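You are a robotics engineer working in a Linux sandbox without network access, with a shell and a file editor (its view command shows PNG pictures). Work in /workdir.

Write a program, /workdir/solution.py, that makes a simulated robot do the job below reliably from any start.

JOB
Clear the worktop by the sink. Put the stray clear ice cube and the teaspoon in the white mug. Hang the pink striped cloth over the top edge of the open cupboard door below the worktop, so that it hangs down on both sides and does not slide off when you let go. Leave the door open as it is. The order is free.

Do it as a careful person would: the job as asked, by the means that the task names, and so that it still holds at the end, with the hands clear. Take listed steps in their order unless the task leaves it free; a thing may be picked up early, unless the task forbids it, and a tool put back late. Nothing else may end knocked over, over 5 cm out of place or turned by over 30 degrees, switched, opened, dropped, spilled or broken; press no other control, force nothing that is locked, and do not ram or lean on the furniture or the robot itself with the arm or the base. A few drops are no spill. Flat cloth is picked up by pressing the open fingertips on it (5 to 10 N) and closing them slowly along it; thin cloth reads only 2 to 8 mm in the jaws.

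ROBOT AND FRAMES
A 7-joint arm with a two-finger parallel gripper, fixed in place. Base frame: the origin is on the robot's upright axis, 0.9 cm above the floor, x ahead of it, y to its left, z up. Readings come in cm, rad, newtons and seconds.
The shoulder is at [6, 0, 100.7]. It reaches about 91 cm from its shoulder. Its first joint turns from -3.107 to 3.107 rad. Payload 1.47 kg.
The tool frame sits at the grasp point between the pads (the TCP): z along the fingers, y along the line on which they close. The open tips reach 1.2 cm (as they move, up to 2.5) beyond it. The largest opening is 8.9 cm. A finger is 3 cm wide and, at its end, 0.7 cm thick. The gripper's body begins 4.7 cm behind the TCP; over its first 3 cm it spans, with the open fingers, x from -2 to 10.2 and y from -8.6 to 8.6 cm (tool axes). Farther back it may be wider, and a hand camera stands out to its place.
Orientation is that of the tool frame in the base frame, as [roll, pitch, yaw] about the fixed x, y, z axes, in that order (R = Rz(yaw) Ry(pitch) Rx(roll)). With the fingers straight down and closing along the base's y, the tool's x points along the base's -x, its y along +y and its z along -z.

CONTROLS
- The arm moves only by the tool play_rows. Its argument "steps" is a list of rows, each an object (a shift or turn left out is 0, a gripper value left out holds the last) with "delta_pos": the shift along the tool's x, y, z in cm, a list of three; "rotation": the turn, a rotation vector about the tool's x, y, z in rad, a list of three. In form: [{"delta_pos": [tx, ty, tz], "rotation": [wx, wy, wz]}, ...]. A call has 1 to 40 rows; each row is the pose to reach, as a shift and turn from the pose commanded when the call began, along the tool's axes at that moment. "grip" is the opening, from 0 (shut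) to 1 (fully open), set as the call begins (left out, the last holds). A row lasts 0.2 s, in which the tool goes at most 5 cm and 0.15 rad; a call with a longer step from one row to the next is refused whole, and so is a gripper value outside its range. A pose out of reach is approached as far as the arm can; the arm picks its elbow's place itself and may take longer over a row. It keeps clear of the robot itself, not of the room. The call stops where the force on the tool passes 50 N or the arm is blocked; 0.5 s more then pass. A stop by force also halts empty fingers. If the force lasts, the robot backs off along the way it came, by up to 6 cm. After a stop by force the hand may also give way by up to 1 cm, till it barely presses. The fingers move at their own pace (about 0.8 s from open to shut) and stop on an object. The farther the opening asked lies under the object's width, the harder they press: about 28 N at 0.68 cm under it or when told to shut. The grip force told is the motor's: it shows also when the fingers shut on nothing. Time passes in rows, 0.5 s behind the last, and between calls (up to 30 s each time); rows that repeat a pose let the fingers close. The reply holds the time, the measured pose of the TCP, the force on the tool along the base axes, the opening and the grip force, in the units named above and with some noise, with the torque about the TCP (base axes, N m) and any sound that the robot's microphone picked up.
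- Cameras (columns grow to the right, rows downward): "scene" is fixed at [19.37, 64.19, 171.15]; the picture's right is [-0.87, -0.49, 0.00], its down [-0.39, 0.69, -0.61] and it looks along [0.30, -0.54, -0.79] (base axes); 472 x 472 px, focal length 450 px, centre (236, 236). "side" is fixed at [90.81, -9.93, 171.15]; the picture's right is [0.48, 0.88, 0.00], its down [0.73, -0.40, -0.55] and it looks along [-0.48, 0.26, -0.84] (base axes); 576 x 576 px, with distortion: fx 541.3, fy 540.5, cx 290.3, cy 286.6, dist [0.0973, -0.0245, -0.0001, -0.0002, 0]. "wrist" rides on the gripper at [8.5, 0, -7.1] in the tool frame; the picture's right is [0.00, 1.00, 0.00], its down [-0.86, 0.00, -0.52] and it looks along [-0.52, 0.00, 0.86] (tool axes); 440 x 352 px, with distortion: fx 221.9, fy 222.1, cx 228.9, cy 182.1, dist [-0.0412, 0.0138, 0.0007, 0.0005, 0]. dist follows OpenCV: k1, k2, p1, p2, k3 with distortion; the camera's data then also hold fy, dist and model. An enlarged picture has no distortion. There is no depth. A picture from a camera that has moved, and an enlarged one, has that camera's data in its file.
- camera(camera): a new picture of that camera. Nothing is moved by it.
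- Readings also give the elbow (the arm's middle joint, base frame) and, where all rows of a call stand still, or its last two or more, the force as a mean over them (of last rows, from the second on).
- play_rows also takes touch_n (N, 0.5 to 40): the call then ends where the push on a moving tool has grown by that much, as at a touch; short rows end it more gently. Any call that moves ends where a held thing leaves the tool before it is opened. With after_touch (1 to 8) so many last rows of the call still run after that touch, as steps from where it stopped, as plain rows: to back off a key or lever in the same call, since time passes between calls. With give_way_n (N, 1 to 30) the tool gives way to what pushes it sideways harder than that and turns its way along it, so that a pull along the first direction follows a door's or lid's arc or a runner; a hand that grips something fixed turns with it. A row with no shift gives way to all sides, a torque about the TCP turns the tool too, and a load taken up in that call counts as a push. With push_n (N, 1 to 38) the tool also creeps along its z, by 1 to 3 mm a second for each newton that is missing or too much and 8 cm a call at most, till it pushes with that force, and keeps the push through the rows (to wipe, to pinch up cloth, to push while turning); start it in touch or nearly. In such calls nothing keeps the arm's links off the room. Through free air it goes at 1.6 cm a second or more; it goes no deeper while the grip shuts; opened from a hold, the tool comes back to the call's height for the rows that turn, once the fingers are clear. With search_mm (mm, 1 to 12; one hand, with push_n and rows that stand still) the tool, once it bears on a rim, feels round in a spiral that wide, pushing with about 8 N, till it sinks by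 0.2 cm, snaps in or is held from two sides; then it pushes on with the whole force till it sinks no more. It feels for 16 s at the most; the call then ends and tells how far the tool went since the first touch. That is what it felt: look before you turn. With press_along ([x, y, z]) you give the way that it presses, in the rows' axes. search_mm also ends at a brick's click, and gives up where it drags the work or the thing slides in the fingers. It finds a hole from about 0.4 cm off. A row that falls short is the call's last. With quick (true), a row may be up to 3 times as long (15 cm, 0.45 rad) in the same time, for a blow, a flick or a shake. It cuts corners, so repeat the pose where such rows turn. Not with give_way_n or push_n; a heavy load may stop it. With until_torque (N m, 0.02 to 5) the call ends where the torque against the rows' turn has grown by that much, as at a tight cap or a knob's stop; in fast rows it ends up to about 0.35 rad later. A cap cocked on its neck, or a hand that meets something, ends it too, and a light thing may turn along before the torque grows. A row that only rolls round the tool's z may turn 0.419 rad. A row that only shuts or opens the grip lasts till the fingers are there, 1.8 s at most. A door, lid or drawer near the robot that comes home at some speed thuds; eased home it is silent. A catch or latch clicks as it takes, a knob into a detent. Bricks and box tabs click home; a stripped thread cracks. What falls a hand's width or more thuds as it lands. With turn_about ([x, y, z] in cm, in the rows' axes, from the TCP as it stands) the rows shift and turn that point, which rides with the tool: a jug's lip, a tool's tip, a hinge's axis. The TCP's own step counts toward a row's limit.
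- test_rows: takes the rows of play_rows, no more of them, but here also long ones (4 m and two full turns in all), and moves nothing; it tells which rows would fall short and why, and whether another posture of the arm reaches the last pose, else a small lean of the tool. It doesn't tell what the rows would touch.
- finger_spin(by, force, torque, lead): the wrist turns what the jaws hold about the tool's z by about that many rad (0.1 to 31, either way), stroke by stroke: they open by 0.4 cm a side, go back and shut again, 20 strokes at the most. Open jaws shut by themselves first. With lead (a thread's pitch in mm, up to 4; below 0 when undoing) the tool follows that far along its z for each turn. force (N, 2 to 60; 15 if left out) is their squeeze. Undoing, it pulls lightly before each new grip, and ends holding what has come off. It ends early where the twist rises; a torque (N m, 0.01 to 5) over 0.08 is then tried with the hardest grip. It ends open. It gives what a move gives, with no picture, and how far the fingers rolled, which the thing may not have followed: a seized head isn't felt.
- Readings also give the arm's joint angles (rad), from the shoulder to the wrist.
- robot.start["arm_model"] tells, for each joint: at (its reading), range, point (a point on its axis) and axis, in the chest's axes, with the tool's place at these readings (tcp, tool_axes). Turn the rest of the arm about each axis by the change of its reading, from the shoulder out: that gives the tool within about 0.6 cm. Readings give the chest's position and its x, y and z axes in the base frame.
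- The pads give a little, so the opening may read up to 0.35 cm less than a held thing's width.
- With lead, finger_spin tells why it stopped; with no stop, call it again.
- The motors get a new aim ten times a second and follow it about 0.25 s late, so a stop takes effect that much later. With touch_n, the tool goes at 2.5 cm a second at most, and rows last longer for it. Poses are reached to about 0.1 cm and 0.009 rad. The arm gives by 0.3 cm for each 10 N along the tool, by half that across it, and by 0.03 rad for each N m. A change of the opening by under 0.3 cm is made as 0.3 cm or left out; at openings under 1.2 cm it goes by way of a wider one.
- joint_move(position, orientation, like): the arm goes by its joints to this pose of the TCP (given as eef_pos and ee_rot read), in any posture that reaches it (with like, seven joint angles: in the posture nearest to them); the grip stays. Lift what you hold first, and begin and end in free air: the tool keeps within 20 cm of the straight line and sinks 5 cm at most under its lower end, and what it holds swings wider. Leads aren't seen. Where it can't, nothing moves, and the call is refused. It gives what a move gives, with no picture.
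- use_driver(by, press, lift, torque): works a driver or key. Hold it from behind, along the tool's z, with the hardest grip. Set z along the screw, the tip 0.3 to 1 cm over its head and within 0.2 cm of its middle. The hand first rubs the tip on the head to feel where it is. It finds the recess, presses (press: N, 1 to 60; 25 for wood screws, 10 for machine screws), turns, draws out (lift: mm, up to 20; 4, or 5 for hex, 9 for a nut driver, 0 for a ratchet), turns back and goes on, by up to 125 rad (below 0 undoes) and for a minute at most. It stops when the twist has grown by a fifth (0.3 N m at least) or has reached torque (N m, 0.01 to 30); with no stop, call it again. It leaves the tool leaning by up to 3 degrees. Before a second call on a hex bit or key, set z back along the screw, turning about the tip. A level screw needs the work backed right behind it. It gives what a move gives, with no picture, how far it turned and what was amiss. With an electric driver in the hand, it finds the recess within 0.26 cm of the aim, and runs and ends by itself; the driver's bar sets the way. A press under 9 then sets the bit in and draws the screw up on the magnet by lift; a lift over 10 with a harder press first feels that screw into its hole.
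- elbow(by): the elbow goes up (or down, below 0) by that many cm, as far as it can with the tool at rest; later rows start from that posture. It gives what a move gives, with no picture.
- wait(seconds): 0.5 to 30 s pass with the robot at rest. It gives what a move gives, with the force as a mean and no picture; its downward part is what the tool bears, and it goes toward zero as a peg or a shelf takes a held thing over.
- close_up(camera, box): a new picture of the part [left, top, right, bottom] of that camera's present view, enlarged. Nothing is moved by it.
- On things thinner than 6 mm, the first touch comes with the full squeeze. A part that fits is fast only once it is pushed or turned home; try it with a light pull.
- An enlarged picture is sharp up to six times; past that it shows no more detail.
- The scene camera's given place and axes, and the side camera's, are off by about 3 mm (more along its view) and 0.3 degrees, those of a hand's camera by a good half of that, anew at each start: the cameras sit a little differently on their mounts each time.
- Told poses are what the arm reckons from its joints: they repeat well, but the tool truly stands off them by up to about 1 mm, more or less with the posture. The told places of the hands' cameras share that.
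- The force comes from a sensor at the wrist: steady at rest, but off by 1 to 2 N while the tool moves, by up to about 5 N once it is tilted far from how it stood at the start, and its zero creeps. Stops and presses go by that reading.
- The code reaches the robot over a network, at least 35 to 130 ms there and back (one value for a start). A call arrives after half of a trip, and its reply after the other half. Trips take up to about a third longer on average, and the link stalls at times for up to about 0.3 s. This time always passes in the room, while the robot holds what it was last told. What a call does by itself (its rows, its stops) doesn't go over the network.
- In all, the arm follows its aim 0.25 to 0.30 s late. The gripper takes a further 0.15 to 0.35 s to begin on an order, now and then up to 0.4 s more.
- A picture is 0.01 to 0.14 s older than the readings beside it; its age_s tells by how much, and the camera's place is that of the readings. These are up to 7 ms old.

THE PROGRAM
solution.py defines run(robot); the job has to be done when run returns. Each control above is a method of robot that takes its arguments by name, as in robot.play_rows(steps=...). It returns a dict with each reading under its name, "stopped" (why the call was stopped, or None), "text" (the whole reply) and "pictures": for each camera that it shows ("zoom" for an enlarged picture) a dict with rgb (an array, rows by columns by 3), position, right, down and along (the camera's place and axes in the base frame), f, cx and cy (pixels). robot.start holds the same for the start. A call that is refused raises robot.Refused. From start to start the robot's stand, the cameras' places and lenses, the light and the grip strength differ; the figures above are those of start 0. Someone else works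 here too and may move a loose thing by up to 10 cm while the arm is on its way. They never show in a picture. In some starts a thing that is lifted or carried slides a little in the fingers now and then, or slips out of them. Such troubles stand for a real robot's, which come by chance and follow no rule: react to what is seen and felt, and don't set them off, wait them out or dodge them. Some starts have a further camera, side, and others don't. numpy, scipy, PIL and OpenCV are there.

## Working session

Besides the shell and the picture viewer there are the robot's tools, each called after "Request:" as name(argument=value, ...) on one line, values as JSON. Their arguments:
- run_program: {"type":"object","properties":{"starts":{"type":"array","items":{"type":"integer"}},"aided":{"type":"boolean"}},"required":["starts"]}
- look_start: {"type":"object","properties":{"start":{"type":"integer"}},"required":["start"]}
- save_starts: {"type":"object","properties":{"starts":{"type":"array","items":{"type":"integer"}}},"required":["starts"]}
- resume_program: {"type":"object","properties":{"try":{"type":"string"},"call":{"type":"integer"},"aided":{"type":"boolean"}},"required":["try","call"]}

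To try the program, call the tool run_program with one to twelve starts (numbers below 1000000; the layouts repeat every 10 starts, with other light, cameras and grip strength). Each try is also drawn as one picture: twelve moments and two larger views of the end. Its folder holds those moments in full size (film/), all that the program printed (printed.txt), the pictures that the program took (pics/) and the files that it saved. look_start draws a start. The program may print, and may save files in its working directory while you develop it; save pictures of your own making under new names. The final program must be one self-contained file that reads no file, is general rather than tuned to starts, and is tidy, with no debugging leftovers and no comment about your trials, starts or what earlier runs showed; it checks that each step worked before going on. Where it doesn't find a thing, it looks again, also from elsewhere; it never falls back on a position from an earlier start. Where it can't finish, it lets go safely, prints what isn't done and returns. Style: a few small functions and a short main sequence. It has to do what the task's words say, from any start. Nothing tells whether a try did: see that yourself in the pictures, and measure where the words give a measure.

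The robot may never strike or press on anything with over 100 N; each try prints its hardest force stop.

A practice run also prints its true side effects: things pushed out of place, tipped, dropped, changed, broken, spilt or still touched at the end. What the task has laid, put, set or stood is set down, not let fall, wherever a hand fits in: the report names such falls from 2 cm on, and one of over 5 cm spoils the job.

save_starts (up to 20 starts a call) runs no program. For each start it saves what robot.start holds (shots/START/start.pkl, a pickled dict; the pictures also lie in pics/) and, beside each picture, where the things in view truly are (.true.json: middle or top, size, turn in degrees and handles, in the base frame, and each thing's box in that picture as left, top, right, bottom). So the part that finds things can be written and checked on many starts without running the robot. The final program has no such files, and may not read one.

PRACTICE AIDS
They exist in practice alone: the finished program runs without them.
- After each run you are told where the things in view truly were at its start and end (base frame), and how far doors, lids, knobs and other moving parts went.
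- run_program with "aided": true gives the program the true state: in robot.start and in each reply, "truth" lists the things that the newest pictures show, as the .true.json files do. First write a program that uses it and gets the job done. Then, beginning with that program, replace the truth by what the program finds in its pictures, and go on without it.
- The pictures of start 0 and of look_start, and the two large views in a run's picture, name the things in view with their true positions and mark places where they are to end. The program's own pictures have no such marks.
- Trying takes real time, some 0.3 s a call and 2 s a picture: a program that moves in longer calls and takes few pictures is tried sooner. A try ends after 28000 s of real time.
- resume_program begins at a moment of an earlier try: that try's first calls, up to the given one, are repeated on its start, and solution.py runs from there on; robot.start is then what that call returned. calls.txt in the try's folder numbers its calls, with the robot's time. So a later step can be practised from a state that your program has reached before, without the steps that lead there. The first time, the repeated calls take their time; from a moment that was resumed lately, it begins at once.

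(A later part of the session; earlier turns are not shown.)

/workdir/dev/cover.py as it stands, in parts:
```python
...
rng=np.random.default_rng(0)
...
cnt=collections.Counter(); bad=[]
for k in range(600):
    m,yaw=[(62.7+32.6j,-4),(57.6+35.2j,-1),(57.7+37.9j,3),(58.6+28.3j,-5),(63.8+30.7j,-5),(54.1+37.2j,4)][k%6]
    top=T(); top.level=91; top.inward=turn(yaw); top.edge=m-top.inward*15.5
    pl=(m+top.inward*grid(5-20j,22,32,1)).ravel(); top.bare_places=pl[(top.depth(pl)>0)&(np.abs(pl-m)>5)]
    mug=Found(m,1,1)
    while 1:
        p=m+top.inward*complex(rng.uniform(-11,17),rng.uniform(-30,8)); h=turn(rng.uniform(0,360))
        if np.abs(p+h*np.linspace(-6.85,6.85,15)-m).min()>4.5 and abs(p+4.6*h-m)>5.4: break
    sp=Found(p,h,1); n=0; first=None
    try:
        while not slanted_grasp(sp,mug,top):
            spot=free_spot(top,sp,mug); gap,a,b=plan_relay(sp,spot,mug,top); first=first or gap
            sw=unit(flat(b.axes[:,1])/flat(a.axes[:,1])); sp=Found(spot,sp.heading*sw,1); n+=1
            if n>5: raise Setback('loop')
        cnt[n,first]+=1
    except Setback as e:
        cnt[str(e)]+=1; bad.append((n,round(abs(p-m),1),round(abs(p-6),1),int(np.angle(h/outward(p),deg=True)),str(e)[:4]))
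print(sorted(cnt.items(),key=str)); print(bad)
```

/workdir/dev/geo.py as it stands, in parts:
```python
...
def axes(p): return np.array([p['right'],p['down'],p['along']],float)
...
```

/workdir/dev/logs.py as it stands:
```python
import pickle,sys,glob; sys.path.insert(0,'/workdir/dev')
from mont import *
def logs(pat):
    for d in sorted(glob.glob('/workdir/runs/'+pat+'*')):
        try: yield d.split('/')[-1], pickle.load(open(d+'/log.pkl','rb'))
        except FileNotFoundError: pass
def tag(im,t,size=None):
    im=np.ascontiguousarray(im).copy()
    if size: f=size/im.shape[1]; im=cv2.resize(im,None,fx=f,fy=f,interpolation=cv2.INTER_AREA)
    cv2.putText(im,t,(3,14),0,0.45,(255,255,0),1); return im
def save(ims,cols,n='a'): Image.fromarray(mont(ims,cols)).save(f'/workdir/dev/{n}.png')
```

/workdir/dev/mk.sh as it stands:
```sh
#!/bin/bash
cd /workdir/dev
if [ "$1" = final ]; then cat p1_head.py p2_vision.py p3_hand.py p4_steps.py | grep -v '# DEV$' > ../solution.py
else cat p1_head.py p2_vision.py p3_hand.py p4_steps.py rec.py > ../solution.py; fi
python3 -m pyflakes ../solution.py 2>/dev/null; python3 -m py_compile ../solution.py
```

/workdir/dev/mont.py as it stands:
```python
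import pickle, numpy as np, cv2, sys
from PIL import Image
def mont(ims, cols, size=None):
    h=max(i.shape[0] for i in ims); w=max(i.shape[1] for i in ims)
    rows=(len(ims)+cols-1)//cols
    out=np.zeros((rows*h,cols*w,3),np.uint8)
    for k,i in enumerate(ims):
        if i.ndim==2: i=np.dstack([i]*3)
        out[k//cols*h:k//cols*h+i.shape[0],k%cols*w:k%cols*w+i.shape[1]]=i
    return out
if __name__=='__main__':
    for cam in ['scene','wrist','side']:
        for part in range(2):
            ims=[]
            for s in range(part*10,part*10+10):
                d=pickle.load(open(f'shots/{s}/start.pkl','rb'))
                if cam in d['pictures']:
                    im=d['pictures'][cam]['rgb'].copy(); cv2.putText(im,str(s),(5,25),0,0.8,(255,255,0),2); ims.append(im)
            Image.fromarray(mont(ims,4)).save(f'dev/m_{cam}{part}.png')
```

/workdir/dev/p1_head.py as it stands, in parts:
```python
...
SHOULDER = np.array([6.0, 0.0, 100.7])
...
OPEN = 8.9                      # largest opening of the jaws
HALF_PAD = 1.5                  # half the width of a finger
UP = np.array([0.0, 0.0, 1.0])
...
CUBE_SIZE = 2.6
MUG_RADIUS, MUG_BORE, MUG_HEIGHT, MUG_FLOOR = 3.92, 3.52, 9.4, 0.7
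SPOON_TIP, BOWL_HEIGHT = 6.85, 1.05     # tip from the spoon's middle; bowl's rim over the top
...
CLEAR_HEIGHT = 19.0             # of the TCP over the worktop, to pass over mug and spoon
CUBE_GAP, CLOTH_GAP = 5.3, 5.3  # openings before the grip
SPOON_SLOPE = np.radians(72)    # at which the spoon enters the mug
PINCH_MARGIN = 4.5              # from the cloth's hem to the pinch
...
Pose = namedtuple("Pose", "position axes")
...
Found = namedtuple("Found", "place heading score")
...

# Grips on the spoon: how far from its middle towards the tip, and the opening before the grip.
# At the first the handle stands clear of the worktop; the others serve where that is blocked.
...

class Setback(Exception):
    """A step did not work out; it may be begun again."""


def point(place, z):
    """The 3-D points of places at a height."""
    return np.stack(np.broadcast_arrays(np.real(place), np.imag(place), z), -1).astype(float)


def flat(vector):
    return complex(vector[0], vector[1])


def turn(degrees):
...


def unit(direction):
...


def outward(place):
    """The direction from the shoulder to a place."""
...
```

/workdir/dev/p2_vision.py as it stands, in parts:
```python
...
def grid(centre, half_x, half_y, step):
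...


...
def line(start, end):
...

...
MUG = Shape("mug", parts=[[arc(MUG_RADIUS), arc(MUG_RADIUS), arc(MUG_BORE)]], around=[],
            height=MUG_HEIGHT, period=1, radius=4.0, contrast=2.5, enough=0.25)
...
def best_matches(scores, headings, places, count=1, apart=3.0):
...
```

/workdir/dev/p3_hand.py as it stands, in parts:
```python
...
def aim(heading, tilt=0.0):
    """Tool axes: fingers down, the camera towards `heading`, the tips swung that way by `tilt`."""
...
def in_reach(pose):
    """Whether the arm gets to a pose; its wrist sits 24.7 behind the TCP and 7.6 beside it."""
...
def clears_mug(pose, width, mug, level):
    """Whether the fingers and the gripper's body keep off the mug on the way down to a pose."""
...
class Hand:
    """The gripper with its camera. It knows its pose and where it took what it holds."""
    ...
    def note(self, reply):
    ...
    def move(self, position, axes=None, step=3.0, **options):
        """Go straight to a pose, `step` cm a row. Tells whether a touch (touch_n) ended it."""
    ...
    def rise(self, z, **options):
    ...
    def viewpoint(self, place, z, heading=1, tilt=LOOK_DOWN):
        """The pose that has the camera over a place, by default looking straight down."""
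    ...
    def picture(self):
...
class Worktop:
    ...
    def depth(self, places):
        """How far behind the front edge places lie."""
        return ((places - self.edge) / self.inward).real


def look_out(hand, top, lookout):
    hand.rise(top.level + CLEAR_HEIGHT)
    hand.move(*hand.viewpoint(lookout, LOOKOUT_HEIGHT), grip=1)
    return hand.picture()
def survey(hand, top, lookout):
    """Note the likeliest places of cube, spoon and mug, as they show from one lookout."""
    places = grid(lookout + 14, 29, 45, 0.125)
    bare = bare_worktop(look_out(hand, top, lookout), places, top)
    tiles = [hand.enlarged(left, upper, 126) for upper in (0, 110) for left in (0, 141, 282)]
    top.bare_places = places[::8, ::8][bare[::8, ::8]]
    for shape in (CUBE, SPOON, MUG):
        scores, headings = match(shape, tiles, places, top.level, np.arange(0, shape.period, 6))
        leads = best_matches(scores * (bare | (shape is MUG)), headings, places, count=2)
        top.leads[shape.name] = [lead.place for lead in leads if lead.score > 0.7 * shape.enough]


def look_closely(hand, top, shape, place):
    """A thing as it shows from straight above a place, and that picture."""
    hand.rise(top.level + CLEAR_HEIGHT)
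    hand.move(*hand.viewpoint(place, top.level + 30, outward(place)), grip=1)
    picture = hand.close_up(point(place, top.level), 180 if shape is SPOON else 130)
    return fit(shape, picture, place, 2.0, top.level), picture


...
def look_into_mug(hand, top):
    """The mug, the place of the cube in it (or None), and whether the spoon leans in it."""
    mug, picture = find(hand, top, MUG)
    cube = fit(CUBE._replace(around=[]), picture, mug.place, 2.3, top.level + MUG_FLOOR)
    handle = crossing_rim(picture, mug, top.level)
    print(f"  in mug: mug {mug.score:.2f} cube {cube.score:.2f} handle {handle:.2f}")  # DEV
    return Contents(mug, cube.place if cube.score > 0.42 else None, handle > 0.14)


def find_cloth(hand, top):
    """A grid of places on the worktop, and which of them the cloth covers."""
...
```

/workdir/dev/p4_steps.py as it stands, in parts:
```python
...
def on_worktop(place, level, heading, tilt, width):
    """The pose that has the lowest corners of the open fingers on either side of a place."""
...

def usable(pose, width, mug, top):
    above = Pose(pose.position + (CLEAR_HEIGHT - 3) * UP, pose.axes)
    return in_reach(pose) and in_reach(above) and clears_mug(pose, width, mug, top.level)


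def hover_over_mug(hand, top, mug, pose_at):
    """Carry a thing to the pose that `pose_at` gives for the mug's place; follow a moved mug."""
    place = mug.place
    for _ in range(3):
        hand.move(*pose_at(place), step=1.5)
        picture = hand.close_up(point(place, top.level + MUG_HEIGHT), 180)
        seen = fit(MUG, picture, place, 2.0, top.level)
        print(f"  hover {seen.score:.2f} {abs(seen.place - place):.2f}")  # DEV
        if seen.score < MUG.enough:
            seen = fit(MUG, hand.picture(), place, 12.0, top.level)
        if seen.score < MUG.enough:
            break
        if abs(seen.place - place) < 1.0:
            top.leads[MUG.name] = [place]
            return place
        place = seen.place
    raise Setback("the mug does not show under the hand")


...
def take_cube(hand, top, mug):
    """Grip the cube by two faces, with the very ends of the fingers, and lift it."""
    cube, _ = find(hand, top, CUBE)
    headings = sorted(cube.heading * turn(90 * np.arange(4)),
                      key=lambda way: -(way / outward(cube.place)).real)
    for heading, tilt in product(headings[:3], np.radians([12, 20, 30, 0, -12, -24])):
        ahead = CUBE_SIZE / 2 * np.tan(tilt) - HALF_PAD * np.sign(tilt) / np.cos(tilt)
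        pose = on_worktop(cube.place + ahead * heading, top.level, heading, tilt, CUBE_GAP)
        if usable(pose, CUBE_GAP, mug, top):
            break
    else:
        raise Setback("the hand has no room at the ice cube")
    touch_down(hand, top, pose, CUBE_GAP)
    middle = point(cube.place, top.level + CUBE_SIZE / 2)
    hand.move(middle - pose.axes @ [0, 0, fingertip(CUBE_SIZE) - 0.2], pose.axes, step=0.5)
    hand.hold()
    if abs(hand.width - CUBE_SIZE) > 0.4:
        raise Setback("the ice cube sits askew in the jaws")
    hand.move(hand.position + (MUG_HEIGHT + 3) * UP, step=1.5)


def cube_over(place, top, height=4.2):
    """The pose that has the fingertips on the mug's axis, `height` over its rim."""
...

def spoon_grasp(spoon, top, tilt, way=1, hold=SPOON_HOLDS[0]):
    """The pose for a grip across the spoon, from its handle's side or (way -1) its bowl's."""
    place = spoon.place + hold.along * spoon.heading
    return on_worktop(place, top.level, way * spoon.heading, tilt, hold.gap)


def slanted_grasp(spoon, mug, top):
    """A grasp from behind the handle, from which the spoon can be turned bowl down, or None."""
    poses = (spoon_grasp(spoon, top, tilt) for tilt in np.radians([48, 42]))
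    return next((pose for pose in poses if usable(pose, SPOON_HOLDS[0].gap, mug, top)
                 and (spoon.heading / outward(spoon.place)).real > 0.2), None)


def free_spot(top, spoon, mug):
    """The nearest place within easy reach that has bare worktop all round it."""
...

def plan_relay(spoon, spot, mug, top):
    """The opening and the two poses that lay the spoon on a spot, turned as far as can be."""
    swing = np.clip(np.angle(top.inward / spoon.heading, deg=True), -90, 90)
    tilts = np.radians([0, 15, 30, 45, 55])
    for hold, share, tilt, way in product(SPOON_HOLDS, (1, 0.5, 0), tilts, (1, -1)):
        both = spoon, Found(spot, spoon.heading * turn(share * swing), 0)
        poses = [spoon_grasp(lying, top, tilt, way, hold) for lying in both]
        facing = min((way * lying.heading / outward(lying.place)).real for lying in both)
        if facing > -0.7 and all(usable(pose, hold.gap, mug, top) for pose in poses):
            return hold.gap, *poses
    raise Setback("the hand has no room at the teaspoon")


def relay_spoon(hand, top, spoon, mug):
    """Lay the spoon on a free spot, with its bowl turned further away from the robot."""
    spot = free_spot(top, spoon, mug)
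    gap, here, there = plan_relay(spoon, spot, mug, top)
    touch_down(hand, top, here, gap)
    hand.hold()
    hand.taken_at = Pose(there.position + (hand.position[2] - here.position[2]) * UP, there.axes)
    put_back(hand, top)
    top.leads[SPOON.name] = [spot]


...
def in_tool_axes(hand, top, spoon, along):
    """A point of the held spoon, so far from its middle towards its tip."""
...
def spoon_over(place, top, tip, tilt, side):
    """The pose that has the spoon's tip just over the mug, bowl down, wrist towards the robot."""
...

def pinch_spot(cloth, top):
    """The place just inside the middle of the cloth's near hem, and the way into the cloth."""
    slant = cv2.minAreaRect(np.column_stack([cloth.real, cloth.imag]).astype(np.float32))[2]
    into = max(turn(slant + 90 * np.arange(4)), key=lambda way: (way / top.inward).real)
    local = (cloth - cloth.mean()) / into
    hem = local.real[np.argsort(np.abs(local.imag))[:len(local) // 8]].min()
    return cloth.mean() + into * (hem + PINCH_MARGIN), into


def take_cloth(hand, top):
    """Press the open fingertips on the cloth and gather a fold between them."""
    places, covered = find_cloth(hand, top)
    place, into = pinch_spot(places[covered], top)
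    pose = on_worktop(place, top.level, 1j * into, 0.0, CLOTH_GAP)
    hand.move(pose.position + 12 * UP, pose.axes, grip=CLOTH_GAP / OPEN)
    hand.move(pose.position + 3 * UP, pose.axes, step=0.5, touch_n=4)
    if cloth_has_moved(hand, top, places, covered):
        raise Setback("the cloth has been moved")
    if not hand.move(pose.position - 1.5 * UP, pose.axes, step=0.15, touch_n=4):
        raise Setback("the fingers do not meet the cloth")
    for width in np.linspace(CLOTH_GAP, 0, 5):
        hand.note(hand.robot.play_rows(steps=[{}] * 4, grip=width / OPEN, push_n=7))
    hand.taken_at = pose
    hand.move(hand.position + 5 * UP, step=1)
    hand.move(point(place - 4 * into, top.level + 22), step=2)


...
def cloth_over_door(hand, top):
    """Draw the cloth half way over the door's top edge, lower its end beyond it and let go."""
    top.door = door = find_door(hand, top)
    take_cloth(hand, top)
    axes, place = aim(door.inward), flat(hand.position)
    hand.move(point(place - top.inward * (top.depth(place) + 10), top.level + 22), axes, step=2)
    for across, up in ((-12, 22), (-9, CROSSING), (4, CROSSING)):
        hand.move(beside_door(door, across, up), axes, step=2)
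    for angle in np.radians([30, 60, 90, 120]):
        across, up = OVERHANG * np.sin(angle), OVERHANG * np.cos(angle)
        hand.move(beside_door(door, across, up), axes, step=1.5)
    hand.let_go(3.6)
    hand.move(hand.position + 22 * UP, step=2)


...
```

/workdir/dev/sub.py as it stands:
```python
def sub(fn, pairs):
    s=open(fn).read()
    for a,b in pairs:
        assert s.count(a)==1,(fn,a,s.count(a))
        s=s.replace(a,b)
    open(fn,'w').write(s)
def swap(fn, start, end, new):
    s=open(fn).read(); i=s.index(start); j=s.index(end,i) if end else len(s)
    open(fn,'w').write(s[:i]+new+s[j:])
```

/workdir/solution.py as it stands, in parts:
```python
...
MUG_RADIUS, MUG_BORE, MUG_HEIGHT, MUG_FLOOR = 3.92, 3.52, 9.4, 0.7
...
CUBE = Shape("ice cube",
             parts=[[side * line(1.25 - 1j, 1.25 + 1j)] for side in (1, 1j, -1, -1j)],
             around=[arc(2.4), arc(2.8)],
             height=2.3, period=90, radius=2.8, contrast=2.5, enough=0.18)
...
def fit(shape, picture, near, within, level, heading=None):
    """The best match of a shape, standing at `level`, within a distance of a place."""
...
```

```bash
cd /workdir/dev; python3 - <<'E'
from sub import *
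swap('p1_head.py','# Grips on the spoon','\n\nclass Setback','''# Grips on the spoon: how far from its middle towards the tip, the opening before the grip, and
# by how many degrees the shutting jaws swivel it. At the first its handle stands clear of the
# worktop; the others serve where that one is blocked or out of reach.
Hold = namedtuple("Hold", "along gap skew")
SPOON_HOLDS = (Hold(-2.2, 2.6, 0), Hold(0.0, 2.2, 0), Hold(-4.0, 2.2, 0), Hold(4.6, 4.2, 0),
               Hold(-2.2, 5.0, 40), Hold(-2.2, 5.0, -40), Hold(-5.5, 2.2, 0))
''')
swap('p4_steps.py','def spoon_grasp(','def slanted_grasp(','''def spoon_grasp(spoon, top, tilt, way=1, hold=SPOON_HOLDS[0]):
    """The pose for a grip on the spoon; `way` is the hand's heading against the spoon's."""
    place = spoon.place + hold.along * spoon.heading
    return on_worktop(place, top.level, way * spoon.heading, tilt, hold.gap)


''')
swap('p4_steps.py','def plan_relay(','def relay_spoon(','''def plan_relay(spoon, spot, mug, top):
    """The opening and the two poses that lay the spoon on a spot, turned as far as can be."""
    tilts = np.radians([0, 15, 30, 45, 55])
    for hold, share, tilt, way in product(SPOON_HOLDS, (1, 0.5, 0), tilts, (1, -1)):
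        heading = spoon.heading * turn(hold.skew)
        swing = share * np.clip(np.angle(top.inward / heading, deg=True), -90, 90)
        poses = (spoon_grasp(spoon, top, tilt, way * turn(hold.skew), hold),
                 spoon_grasp(Found(spot, heading * turn(swing), 0), top, tilt, way, hold))
        swivelled = spoon.place + hold.along * spoon.heading + heading * line(-4.6, 9)
        if hold.skew and np.abs(swivelled - mug.place).min() < MUG_RADIUS + 1.5:
            continue
        if all(usable(pose, hold.gap, mug, top) for pose in poses):
            return hold.gap, *poses
    raise Setback("the hand has no room at the teaspoon")


''')
swap('p4_steps.py','def usable(','def hover_over_mug','''def usable(pose, width, mug, top):
    """Whether the hand can come down to a pose, with its camera not turned on the arm."""
    above = Pose(pose.position + (CLEAR_HEIGHT - 3) * UP, pose.axes)
    facing = (unit(flat(pose.axes[:, 0])) / outward(flat(pose.position))).real
    return (facing > -0.7 and in_reach(pose) and in_reach(above)
            and clears_mug(pose, width, mug, top.level))


''')
sub('p4_steps.py',[
('product(headings[:3], np.radians([12, 20, 30, 0, -12, -24]))','product(headings, np.radians([12, 20, 30, 0, -12, -24, 45]))'),
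])
swap('p4_steps.py','def pinch_spot(','    hand.move(pose.position + 3 * UP, pose.axes, step=0.5','''def pinch_pose(cloth, top):
    """The pose for a pinch just inside the middle of a hem.

    The far hem is preferred where it is in reach: it stays straight when the cloth is rumpled.
    """
    slant = cv2.minAreaRect(np.column_stack([cloth.real, cloth.imag]).astype(np.float32))[2]
    into = max(turn(slant + 90 * np.arange(4)), key=lambda way: (way / top.inward).real)
    local = (cloth - cloth.mean()) / into
    midline = local.real[np.argsort(np.abs(local.imag))[:len(local) // 8]]
    near, far = midline.min(), midline.max()
    for along in (far - PINCH_MARGIN, far - 1.5 * PINCH_MARGIN, near + PINCH_MARGIN):
        pose = on_worktop(cloth.mean() + along * into, top.level, 1j * into, 0.0, CLOTH_GAP)
        if in_reach(Pose(pose.position + 8 * UP, pose.axes)):
            return pose
    raise Setback("the cloth is out of reach")


def take_cloth(hand, top):
    """Press the open fingertips on the cloth, gather a fold between them and lift it."""
    places, covered = find_cloth(hand, top)
    pose = pinch_pose(places[covered], top)
    hand.move(pose.position + 8 * UP, pose.axes, grip=CLOTH_GAP / OPEN)
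''')
sub('p4_steps.py',[
('''    hand.move(point(place - 4 * into, top.level + 22), step=2)
''','''    hand.move(point(top.at_depth(flat(pose.position), 10), top.level + 22), step=2)
'''),
('''    axes, place = aim(door.inward), flat(hand.position)
    hand.move(point(place - top.inward * (top.depth(place) + 10), top.level + 22), axes, step=2)
''','''    axes = aim(door.inward)
    hand.move(point(top.at_depth(flat(hand.position), -10), top.level + 22), axes, step=2)
''')])
sub('p3_hand.py',[
('''        return ((places - self.edge) / self.inward).real
''','''        return ((places - self.edge) / self.inward).real

    def at_depth(self, place, depth):
        """The place straight before or behind another that lies so far behind the front edge."""
        return place + self.inward * (depth - self.depth(place))
'''),
('''    """A thing as it shows from straight above a place, and that picture."""
    hand.rise(top.level + CLEAR_HEIGHT)
    hand.move(*hand.viewpoint(place, top.level + 30, outward(place)), grip=1)
''','''    """A thing as it shows from as nearly above a place as the arm gets, and that picture."""
    over = flat(SHOULDER) + outward(place) * min(abs(place - flat(SHOULDER)), 73)
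    hand.rise(top.level + CLEAR_HEIGHT)
    hand.move(*hand.viewpoint(over, top.level + 30, outward(place)), grip=1)
'''),
('leads = best_matches(scores * (bare | (shape is MUG)), headings, places, count=2)',
 'leads = best_matches(scores * (bare | (shape is MUG)), headings, places, count=3)')])
s=open('cover.py').read()
s=s.replace("sw=unit(flat(b.axes[:,1])/flat(a.axes[:,1])); sp=Found(spot,sp.heading*sw,1); n+=1",
 "hb=unit(flat(b.axes[:,0])); ha=unit(flat(a.axes[:,0])); sp=Found(spot,hb*np.sign((ha/sp.heading).real),1); n+=1")
s=s.replace("round(abs(p-m),1),round(abs(p-6),1)","round(float(abs(p-m)),1),round(float(abs(p-6)))").replace(",str(e)[:4]","")
s+='''
bad=[]
for k in range(600):
    m,yaw=[(62.7+32.6j,-4),(57.6+35.2j,-1),(57.7+37.9j,3),(58.6+28.3j,-5),(63.8+30.7j,-5),(54.1+37.2j,4)][k%6]
    mug=Found(m,1,1)
    while 1:
        p=m+turn(yaw)*complex(rng.uniform(-11,17),rng.uniform(-30,8)); h=turn(rng.uniform(0,90))
        if abs(p-m)>5.6: break
    ok=False
    for heading,tilt in product(h*turn(90*np.arange(4)),np.radians([12, 20, 30, 0, -12, -24, 45])):
        ahead = CUBE_SIZE / 2 * np.tan(tilt) - HALF_PAD * np.sign(tilt) / np.cos(tilt)
        ok=ok or usable(on_worktop(p + ahead * heading, top.level, heading, tilt, CUBE_GAP),CUBE_GAP,mug,top)
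    if not ok: bad.append((round(float(abs(p-m)),1),round(float(abs(p-6)))))
print('cube',len(bad),bad)
'''
open('cover.py','w').write(s)
E
./mk.sh final; python3 cover.py; grep -h "take_cloth<cloth_over_door<achieve {} " ../runs/011_start4[0-2]/trace.txt | cut -c1-120
```

```text
[('the hand has no room at the teaspoon', 28), ((0, None), 223), ((1, 2.2), 21), ((1, 2.6), 183), ((1, 4.2), 6), ((1, 5.0), 31), ((2, 2.2), 16), ((2, 2.6), 67), ((2, 4.2), 8), ((2, 5.0), 17)]
[(0, 6.4, 67, 141), (0, 12.5, 77, 61), (0, 16.7, 82, -115), (0, 8.8, 73, -98), (0, 12.9, 74, 111), (0, 9.2, 73, -149), (0, 14.7, 80, 68), (0, 16.7, 81, -40), (0, 5.8, 67, 36), (0, 5.1, 65, 84), (0, 7.6, 64, 35), (0, 7.3, 67, -162), (0, 5.2, 59, -28), (0, 4.6, 64, -138), (0, 11.0, 75, -125), (0, 11.4, 73, -84), (0, 11.1, 75, 106), (0, 4.9, 59, -67), (0, 14.8, 78, -78), (0, 7.1, 72, -72), (0, 12.2, 78, -83), (0, 11.1, 72, 73), (0, 8.1, 70, 109), (0, 6.0, 66, 176), (0, 5.0, 61, -132), (0, 10.3, 72, -111), (0, 9.2, 71, 131), (0, 7.7, 71, -86)]
cube 84 [(5.8, 64), (15.5, 79), (7.5, 67), (11.3, 66), (6.0, 71), (12.6, 74), (6.1, 69), (16.8, 78), (13.4, 74), (7.9, 70), (11.1, 73), (6.2, 71), (9.0, 71), (7.7, 67), (8.8, 69), (6.3, 57), (11.3, 77), (5.6, 69), (6.2, 69), (7.8, 64), (8.0, 65), (14.6, 79), (6.1, 55), (7.1, 69), (11.7, 75), (7.3, 71), (12.4, 75), (12.5, 75), (6.1, 69), (6.7, 62), (7.5, 68), (6.4, 62), (5.8, 59), (7.0, 69), (13.0, 78), (12.2, 75), (7.4, 68), (9.3, 69), (9.5, 69), (9.1, 74), (7.5, 73), (7.2, 59), (11.0, 73), (12.5, 68), (7.7, 68), (7.3, 69), (10.1, 74), (14.4, 80), (16.5, 82), (6.2, 71), (6.0, 69), (11.2, 76), (7.0, 72), (15.8, 80), (10.2, 70), (7.0, 69), (6.2, 57), (14.3, 79), (10.6, 72), (7.0, 68), (8.7, 65), (7.0, 61), (7.0, 72), (9.9, 66), (7.0, 66), (6.9, 70), (8.4, 70), (13.3, 72),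 (10.4, 74), (7.5, 66), (16.0, 77), (12.4, 78), (11.8, 75), (10.9, 64), (10.6, 72), (8.9, 72), (8.0, 62), (12.2, 75), (10.8, 76), (7.6, 69), (5.8, 70), (14.0, 77), (8.2, 68), (10.1, 70)]
154.1 move<take_cloth<cloth_over_door<achieve {} p=[62.36, -9.69, 97.2] r=[3.138, 0.003, 1.468] w=0.25 F=[-0.4, 0.1, -0.
156.4 move<take_cloth<cloth_over_door<achieve {} p=[58.36, -9.31, 111.99] r=[3.138, 0.004, 1.47] w=0.25 F=[-0.3, 0.3, -0
175.5 move<take_cloth<cloth_over_door<achieve {} p=[60.08, -6.91, 98.81] r=[3.14, -0.002, 1.525] w=0.23 F=[-0.3, 0.1, -0
177.7 move<take_cloth<cloth_over_door<achieve {} p=[56.07, -6.67, 113.52] r=[3.14, -0.002, 1.527] w=0.23 F=[-0.1, 0.1, -
148.2 move<take_cloth<cloth_over_door<achieve {} p=[62.85, -12.72, 98.06] r=[3.14, 0.003, 1.485] w=0.2 F=[0.1, 0.0, -0.2
150.4 move<take_cloth<cloth_over_door<achieve {} p=[58.84, -12.38, 112.88] r=[3.14, 0.003, 1.485] w=0.2 F=[0.2, 0.2, -0.
```

```bash
cd /workdir; cat > dev/t.py <<'E'
import sys; sys.path.insert(0,'/workdir'); sys.path.insert(0,'/workdir/dev')
from logs import *
from solution import *
from multiprocessing import Pool
def one(a):
    name,log=a; out=[]
    for e in log:
        if 'look_into_mug' in e['who'] and 'look_closely' in e['who']:
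            T=e['truth']; m=flat(T['mug']['centre']); level=T['mug']['centre'][2]-4.7
            if abs(flat(e['pic']['position'])-m)>3: continue
            c=fit(CUBE._replace(around=[]),e['pic'],m,2.3,level+MUG_FLOOR)
            out.append((abs(flat(T['ice cube']['centre'])-m)<3,abs(flat(T['teaspoon']['centre'])-m)<3,round(float(c.score),2)))
    return out
if __name__=='__main__':
    L=[x for p in sys.argv[1:] for x in logs(p)]
    with Pool(2) as p: R=sum(p.map(one,L),[])
    for key in ((0,0),(1,0),(1,1)):
        v=sorted(r[2] for r in R if r[:2]==key); print(key,len(v),v[:8],v[-8:])
E
time python3 dev/t.py 010 011 012
```

```text
(0, 0) 19 [0.03, 0.04, 0.04, 0.05, 0.05, 0.05, 0.05, 0.05] [0.08, 0.09, 0.09, 0.11, 0.12, 0.14, 0.15, 0.16]
(1, 0) 83 [0.54, 0.56, 0.59, 0.6, 0.6, 0.61, 0.61, 0.61] [0.72, 0.72, 0.72, 0.73, 0.73, 0.73, 0.73, 0.76]
(1, 1) 20 [0.42, 0.46, 0.47, 0.48, 0.49, 0.49, 0.49, 0.5] [0.54, 0.54, 0.55, 0.55, 0.56, 0.6, 0.64, 0.74]
real	0m21.008s
user	0m34.532s
sys	0m1.821s
```

```bash
cd /workdir/dev; python3 - <<'E'
from sub import *
sub('p4_steps.py',[('top.at_depth(flat(pose.position), 10)','top.at_depth(flat(pose.position), 13)')])
sub('p3_hand.py',[('cube.score > 0.42','cube.score > 0.33')])
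E
./mk.sh final; cat > cover2.py <<'E'
import sys; sys.path.insert(0,'/workdir'); sys.path.insert(0,'/workdir/dev')
from solution import *
import collections
rng=np.random.default_rng(0)
class T(Worktop):
    def __init__(s): pass
cnt=collections.Counter()
L=[(62.7+32.6j,-4,90.2),(57.6+35.2j,-1,91.6),(57.7+37.9j,3,91),(58.6+28.3j,-5,91.4),(63.8+30.7j,-5,91.2),(54.1+37.2j,4,91)]
for k in range(900):
    m,yaw,lv=L[k%6]; top=T(); top.level=lv; w=top.inward=turn(yaw); top.edge=m-w*15.5
    c=m+w*(10-17.8j); s=m+w*(-2-17.8j); d=rng.uniform(3,10)*turn(rng.uniform(0,360)); which=k//6%3
    hc=hs=w; t=turn(rng.uniform(-30,30))
    if which==0: m+=d
    elif which==1: c+=d; hc=hc*t
    else: s+=d; hs=hs*t
    if min(top.depth(np.array([m-4*w,c,s-7*hs])))<0: continue
    pl=(m+w*grid(5-20j,22,32,1)).ravel(); top.bare_places=pl[(top.depth(pl)>0)&(np.abs(pl-m)>5)]
    mug=Found(m,1,1); cnt['n',which]+=1
    ok=False
    for heading,tilt in product(hc*turn(90*np.arange(4)),np.radians([12, 20, 30, 0, -12, -24, 45])):
        ahead = CUBE_SIZE / 2 * np.tan(tilt) - HALF_PAD * np.sign(tilt) / np.cos(tilt)
        ok=ok or usable(on_worktop(c + ahead * heading, top.level, heading, tilt, CUBE_GAP),CUBE_GAP,mug,top)
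    if not ok: cnt['cube grasp',which]+=1
    if not in_reach(cube_over(m,top)): cnt['cube over',which]+=1
    sp=Found(s,hs,1); pose=slanted_grasp(sp,mug,top)
    if not pose:
        cnt['relay',which]+=1
        try: plan_relay(sp,free_spot(top,sp,mug),mug,top)
        except Setback: cnt['no relay',which]+=1
    else:
        class H: taken_at=pose
        tip=in_tool_axes(H,top,sp,SPOON_TIP); tilt=np.arccos(-pose.axes[2,2])-SPOON_SLOPE
        side = 1 if (sp.heading / outward(m)).imag > 0 else -1
        if not in_reach(spoon_over(m,top,tip,tilt,side)): cnt['spoon over',which]+=1
        if not in_reach(spoon_over(s+3*hs,top,tip,tilt,side)): cnt['spoon turn',which]+=1
print(sorted(cnt.items()))
E
python3 cover2.py
cat > x_drop.py <<'E'
# ---- fault experiment: spoon and cloth are let go once on their way ----
_S = {}
_move = Hand.move
def _faulty(self, position, axes=None, step=3.0, **options):
    import sys
    f = sys._getframe(1); names = []
    while f: names.append(f.f_code.co_name); f = f.f_back
    kind = "cube" if "cube_into_mug" in names else "spoon" if "spoon_into_mug" in names else "cloth" if "cloth_over_door" in names else None
    if "rng" not in _S:
        rng = _S["rng"] = np.random.default_rng(int(self.robot.start["pictures"]["scene"]["position"][0] * 1000))
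        _S.update(cube=2, spoon=int(rng.integers(2, 4)), cloth=2)
    if kind and self.taken_at and "relay_spoon" not in names:
        _S[kind] -= 1
        if _S[kind] == 0:
            share = _S["rng"].uniform(0.2, 0.8)
            a = self.axes if axes is None else axes
            a = self.axes @ Rotation.from_rotvec(share * Rotation.from_matrix(self.axes.T @ a).as_rotvec()).as_matrix()
            _move(self, self.position + share * (position - self.position), a, step)
            print("DROP", kind, names[0], round(share, 2), self.position.round(1))
            self.robot.play_rows(steps=[{}] * 5, grip=min(1, (self.width + 3) / OPEN))
            self.note(self.robot.play_rows(steps=[{}], grip=0))
    return _move(self, position, axes, step, **options)
Hand.move = _faulty
E
cat > mkx.sh <<'E'
#!/bin/bash
cd /workdir/dev; cat p1_head.py p2_vision.py p3_hand.py p4_steps.py $1 rec.py | grep -v 'print.*# DEV$' > ../solution.py; python3 -m py_compile ../solution.py; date
E
./mkx.sh x_drop.py
```

```text
[(('cube grasp', 1), 1), (('n', 0), 300), (('n', 1), 300), (('n', 2), 267), (('relay', 2), 3), (('spoon over', 0), 27)]
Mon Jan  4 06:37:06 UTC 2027
```

Request:
run_program(starts=[50,51,52,53,54,55,56,58], aided=true)

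```text
start 50: the program ran to its end; ended at 501 s after 239 calls; force stops 0; side effects: none; picture: runs/013_start50/film.png
truly, at the start (base frame, cm): ice cube middle [71.4, 14.1, 91.4], turned -4.0 degrees; mug middle [62.7, 32.6, 94.9], turned 86.0 degrees; teaspoon middle [59.4, 15.0, 90.8], turned -4.0 degrees; bar cloth middle [72.5, -10.1, 90.2], its own corners [[58.2, 6.9, 90.4], [55.7, -23.3, 90.3], [85.9, -26.4, 90.3], [88.4, 3.8, 90.2]], 100% lying open
truly, at the end (base frame, cm): ice cube middle [61.6, 16.8, 91.4], turned 177.0 degrees; mug middle [62.7, 32.6, 94.9], turned 86.0 degrees; teaspoon middle [63.3, 32.6, 96.9], turned -116.0 degrees; bar cloth middle [28.9, 37.3, 67.3], its own corners [[33.2, 30.4, 55.2], [18.2, 39.3, 57.5], [18.9, 47.1, 62.0], [26.0, 33.5, 70.3]], 22% lying open
truly, parts that move: right sink unit sink cupboard door turns from 0 (shut) to 94 (open) degrees: 80.5 at the start, 80.5 to 80.5 on the way, 80.5 at the end
DROP cube hover_over_mug 0.74 [ 63.6  25.8 106.1]
Setback: the jaws are empty
Setback: the jaws are empty
Setback: the fingers do not meet the worktop where it should be
Setback: the fingers do not meet the worktop where it should be
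Setback: the fingers do not meet the worktop where it should be
Setback: the fingers do not meet the worktop where it should be
Setback: the fingers do not meet the worktop where it should be
DROP spoon spoon_into_mug 0.53 [ 59.8  14.8 108.9]
Setback: the jaws are empty
DROP cloth take_cloth 0.53 [ 60.   -9.3 105.2]
Setback: the jaws are empty
Not done: the ice cube is not in the mug

start 51: the program ran to its end; ended at 414 s after 214 calls; force stops 0; side effects: none; picture: runs/013_start51/film.png
truly, at the start (base frame, cm): ice cube middle [67.4, 17.3, 92.8], turned -1.0 degrees; mug middle [57.6, 35.2, 96.3], turned 89.0 degrees; teaspoon middle [55.4, 17.4, 92.3], turned -1.0 degrees; bar cloth middle [70.1, -6.8, 91.6], its own corners [[54.7, 9.2, 91.8], [54.2, -21.1, 91.7], [84.5, -22.2, 91.7], [85.1, 8.1, 91.6]], 100% lying open
truly, at the end (base frame, cm): ice cube middle [56.9, 34.4, 93.5], turned -67.0 degrees; mug middle [57.6, 35.2, 96.3], turned 90.0 degrees; teaspoon middle [58.5, 34.1, 98.1], turned -107.0 degrees; bar cloth middle [24.6, 35.3, 68.4], its own corners [[33.7, 32.0, 55.0], [14.4, 34.7, 61.5], [16.5, 40.0, 59.5], [19.9, 32.9, 72.2]], 21% lying open
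truly, parts that move: right sink unit sink cupboard door turns from 0 (shut) to 94 (open) degrees: 86.6 at the start, 86.6 to 86.6 on the way, 86.6 at the end
DROP cube hover_over_mug 0.77 [ 58.7  29.1 107.4]
Setback: the jaws are empty
DROP spoon spoon_into_mug 0.67 [ 57.   18.1 111.2]
Setback: the jaws are empty
Setback: the jaws are empty
DROP cloth take_cloth 0.48 [ 58.1  -7.2 105.9]
Setback: the jaws are empty
All three steps are done.

start 52: the program ran to its end; ended at 420 s after 204 calls; force stops 0; side effects: none; picture: runs/013_start52/film.png
truly, at the start (base frame, cm): ice cube middle [71.5, 11.3, 92.2], turned -4.0 degrees; mug middle [62.6, 29.6, 95.6], turned 86.0 degrees; teaspoon middle [59.5, 12.0, 91.6], turned -4.0 degrees; bar cloth middle [72.9, -13.0, 91.0], its own corners [[58.4, 3.8, 91.1], [56.2, -26.4, 91.0], [86.5, -29.1, 91.0], [88.6, 1.1, 91.0]], 100% lying open
truly, at the end (base frame, cm): ice cube middle [62.4, 29.1, 92.9], turned 30.0 degrees; mug middle [62.7, 29.6, 95.6], turned 86.0 degrees; teaspoon middle [63.3, 28.6, 97.4], turned -112.0 degrees; bar cloth middle [28.7, 32.9, 67.9], its own corners [[32.0, 30.0, 58.5], [21.2, 32.6, 58.5], [16.0, 41.5, 63.1], [36.8, 33.2, 61.9]], 29% lying open
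truly, parts that move: top sink unit drawer slides from 0 (shut) to 475 (open) mm: 0 at the start, 0 to 0 on the way, 0 at the end; second sink unit drawer slides from 0 (shut) to 475 (open) mm: 0 at the start, 0 to 0 on the way, 0 at the end; third sink unit drawer slides from 0 (shut) to 475 (open) mm: 0 at the start, 0 to 0 on the way, 0 at the end; right sink unit sink cupboard door turns from 0 (shut) to 94 (open) degrees: 85.1 at the start, 85.1 to 85.1 on the way, 85.1 at the end
DROP cube hover_over_mug 0.74 [ 64.   23.2 106.9]
Setback: the jaws are empty
DROP spoon spoon_into_mug 0.51 [ 60.4  12.9 109.5]
Setback: the jaws are empty
DROP cloth take_cloth 0.67 [ 60.6 -12.2 108. ]
Setback: the jaws are empty
All three steps are done.

start 53: the program ran to its end; ended at 455 s after 224 calls; force stops 0; side effects: none; picture: runs/013_start53/film.png
truly, at the start (base frame, cm): ice cube middle [68.5, 20.6, 92.3], turned 3.0 degrees; mug middle [57.7, 37.9, 95.7], turned 93.0 degrees; teaspoon middle [56.5, 20.1, 91.7], turned 3.0 degrees; bar cloth middle [72.5, -3.3, 91.1], its own corners [[56.2, 11.8, 91.2], [57.4, -18.5, 91.1], [87.8, -17.9, 91.2], [86.6, 12.4, 91.1]], 100% lying open
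truly, at the end (base frame, cm): ice cube middle [57.9, 35.9, 93.0], turned -48.0 degrees; mug middle [57.6, 37.8, 95.7], turned 94.0 degrees; teaspoon middle [65.1, 36.8, 91.7], turned -128.0 degrees; bar cloth middle [25.7, 38.9, 67.1], its own corners [[41.6, 37.7, 57.6], [14.0, 41.6, 59.4], [20.1, 35.3, 62.0], [35.0, 35.5, 61.6]], 16% lying open
truly, parts that move: right sink unit sink cupboard door turns from 0 (shut) to 94 (open) degrees: 81.2 at the start, 81.2 to 81.2 on the way, 81.2 at the end
DROP cube hover_over_mug 0.65 [ 60.5  29.9 106.9]
Setback: the jaws are empty
DROP spoon hover_over_mug 0.38 [ 59.5  27.3 112.8]
Setback: the jaws are empty
Setback: the fingers do not meet the worktop where it should be
Setback: the fingers do not meet the worktop where it should be
Setback: the fingers do not meet the worktop where it should be
Setback: the fingers do not meet the worktop where it should be
Setback: the fingers do not meet the worktop where it should be
Setback: the fingers do not meet the worktop where it should be
DROP cloth take_cloth 0.41 [ 60.8  -4.2 104.4]
Setback: the jaws are empty
Not done: the teaspoon is not in the mug

start 54: the program ran to its end; ended at 394 s after 204 calls; force stops 0; side effects: none; picture: runs/013_start54/film.png
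truly, at the start (base frame, cm): ice cube middle [67.1, 9.7, 92.7], turned -5.0 degrees; mug middle [58.6, 28.3, 96.1], turned 85.0 degrees; teaspoon middle [55.2, 10.7, 92.1], turned -5.0 degrees; bar cloth middle [68.0, -14.6, 91.4], its own corners [[53.8, 2.5, 91.6], [51.1, -27.6, 91.5], [81.3, -30.9, 91.5], [84.0, -0.8, 91.4]], 100% lying open
truly, at the end (base frame, cm): ice cube middle [59.0, 26.7, 93.4], turned -62.0 degrees; mug middle [58.5, 28.2, 96.1], turned 86.0 degrees; teaspoon middle [58.0, 27.7, 97.9], turned -119.0 degrees; bar cloth middle [26.4, 29.6, 69.3], its own corners [[35.7, 26.9, 56.5], [24.9, 27.7, 59.7], [20.5, 31.9, 61.3], [26.6, 25.0, 70.3]], 22% lying open
truly, parts that move: top sink unit drawer slides from 0 (shut) to 475 (open) mm: 0 at the start, 0 to 0 on the way, 0 at the end; second sink unit drawer slides from 0 (shut) to 475 (open) mm: 0 at the start, 0 to 0 on the way, 0 at the end; third sink unit drawer slides from 0 (shut) to 475 (open) mm: 0 at the start, 0 to 0 on the way, 0 at the end; right sink unit sink cupboard door turns from 0 (shut) to 94 (open) degrees: 90 at the start, 90 to 90 on the way, 90 at the end
DROP cube hover_over_mug 0.47 [ 62.1  17.3 107.4]
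Setback: the jaws are empty
DROP spoon spoon_into_mug 0.79 [ 57.8  11.3 111.7]
Setback: the jaws are empty
DROP cloth take_cloth 0.51 [ 55.9 -13.4 106.1]
Setback: the jaws are empty
All three steps are done.

start 55: the program ran to its end; ended at 350 s after 179 calls; force stops 0; side effects: none; picture: runs/013_start55/film.png
truly, at the start (base frame, cm): ice cube middle [68.9, 18.3, 91.8], turned 5.0 degrees; mug middle [57.4, 35.1, 95.3], turned 95.0 degrees; teaspoon middle [57.0, 17.2, 91.2], turned 5.0 degrees; bar cloth middle [73.9, -5.5, 90.6], its own corners [[57.1, 9.0, 90.8], [59.5, -21.2, 90.7], [89.8, -19.3, 90.7], [87.4, 10.8, 90.6]], 100% lying open
truly, at the end (base frame, cm): ice cube middle [58.6, 34.5, 92.5], turned 37.0 degrees; mug middle [57.4, 35.1, 95.3], turned 95.0 degrees; teaspoon middle [57.4, 35.4, 97.4], turned -118.0 degrees; bar cloth middle [25.0, 32.5, 67.2], its own corners [[40.5, 33.5, 59.0], [15.1, 34.2, 58.7], [20.6, 29.2, 60.9], [32.3, 29.5, 59.7]], 19% lying open
truly, parts that move: top sink unit drawer slides from 0 (shut) to 475 (open) mm: 0 at the start, 0 to 0 on the way, 0 at the end; second sink unit drawer slides from 0 (shut) to 475 (open) mm: 0 at the start, 0 to 0 on the way, 0 at the end; right sink unit sink cupboard door turns from 0 (shut) to 94 (open) degrees: 87.6 at the start, 87.6 to 87.6 on the way, 87.6 at the end
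DROP cube hover_over_mug 0.28 [ 65.   22.2 106.5]
Setback: the jaws are empty
DROP spoon spoon_into_mug 0.43 [ 56.9  17.6 108.6]
Setback: the jaws are empty
DROP cloth take_cloth 0.47 [ 62.   -6.7 104.6]
Setback: the jaws are empty
All three steps are done.

start 56: the program ran to its end; ended at 336 s after 181 calls; force stops 0; side effects: none; picture: runs/013_start56/film.png
truly, at the start (base frame, cm): ice cube middle [72.1, 12.1, 92.4], turned -5.0 degrees; mug middle [63.7, 30.7, 95.9], turned 85.0 degrees; teaspoon middle [60.1, 13.1, 91.9], turned -5.0 degrees; bar cloth middle [72.8, -12.2, 91.2], its own corners [[58.7, 5.0, 91.4], [55.8, -25.1, 91.3], [85.9, -28.7, 91.3], [88.9, 1.4, 91.2]], 100% lying open
truly, at the end (base frame, cm): ice cube middle [61.9, 27.9, 93.1], turned -154.0 degrees; mug middle [63.6, 30.4, 95.9], turned 85.0 degrees; teaspoon middle [65.3, 30.2, 98.3], turned -117.0 degrees; bar cloth middle [31.4, 32.1, 66.3], its own corners [[44.9, 33.0, 55.9], [22.5, 35.3, 55.2], [23.0, 28.7, 64.9], [40.2, 29.0, 63.5]], 15% lying open
truly, parts that move: top sink unit drawer slides from 0 (shut) to 475 (open) mm: 0 at the start, 0 to 0 on the way, 0 at the end; right sink unit sink cupboard door turns from 0 (shut) to 94 (open) degrees: 92.3 at the start, 92.3 to 92.3 on the way, 92.3 at the end
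DROP cube hover_over_mug 0.25 [ 68.6  15.8 107. ]
Setback: the jaws are empty
DROP spoon spoon_into_mug 0.36 [ 59.4  12.9 108.7]
Setback: the jaws are empty
DROP cloth take_cloth 0.46 [ 60.6 -11.6 105. ]
Setback: the jaws are empty
All three steps are done.

start 58: the program ran to its end; ended at 403 s after 226 calls; force stops 0; side effects: none; picture: runs/013_start58/film.png
truly, at the start (base frame, cm): ice cube middle [65.3, 20.1, 92.3], turned 4.0 degrees; mug middle [54.1, 37.2, 95.7], turned 94.0 degrees; teaspoon middle [53.3, 19.3, 91.7], turned 4.0 degrees; bar cloth middle [69.8, -3.7, 91.0], its own corners [[53.2, 11.0, 91.2], [55.0, -19.2, 91.1], [85.4, -17.9, 91.1], [83.6, 12.3, 91.0]], 100% lying open
truly, at the end (base frame, cm): ice cube middle [54.6, 35.3, 93.0], turned -137.0 degrees; mug middle [54.1, 36.9, 95.7], turned 95.0 degrees; teaspoon middle [61.5, 36.5, 91.7], turned -109.0 degrees; bar cloth middle [22.5, 35.4, 68.3], its own corners [[32.3, 30.9, 58.7], [14.4, 32.5, 64.5], [10.2, 35.1, 65.6], [34.2, 45.1, 64.6]], 29% lying open
truly, parts that move: top sink unit drawer slides from 0 (shut) to 475 (open) mm: 0 at the start, 0 to 0 on the way, 0 at the end; second sink unit drawer slides from 0 (shut) to 475 (open) mm: 0 at the start, 0 to 0 on the way, 0 at the end; third sink unit drawer slides from 0 (shut) to 475 (open) mm: 0 at the start, 0 to 0 on the way, 0 at the end; right sink unit sink cupboard door turns from 0 (shut) to 94 (open) degrees: 87.7 at the start, 87.7 to 87.7 on the way, 87.7 at the end
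DROP cube hover_over_mug 0.64 [ 57.2  29.1 106.9]
Setback: the jaws are empty
DROP spoon hover_over_mug 0.42 [ 56.   27.  112.8]
Setback: the jaws are empty
Setback: the hand has no room at the teaspoon
Setback: the hand has no room at the teaspoon
Setback: the hand has no room at the teaspoon
Setback: the hand has no room at the teaspoon
Setback: the hand has no room at the teaspoon
Setback: the hand has no room at the teaspoon
Setback: the cloth has been moved
DROP cloth take_cloth 0.35 [ 58.4  -4.9 103.3]
Setback: the jaws are empty
Not done: the teaspoon is not in the mug
```

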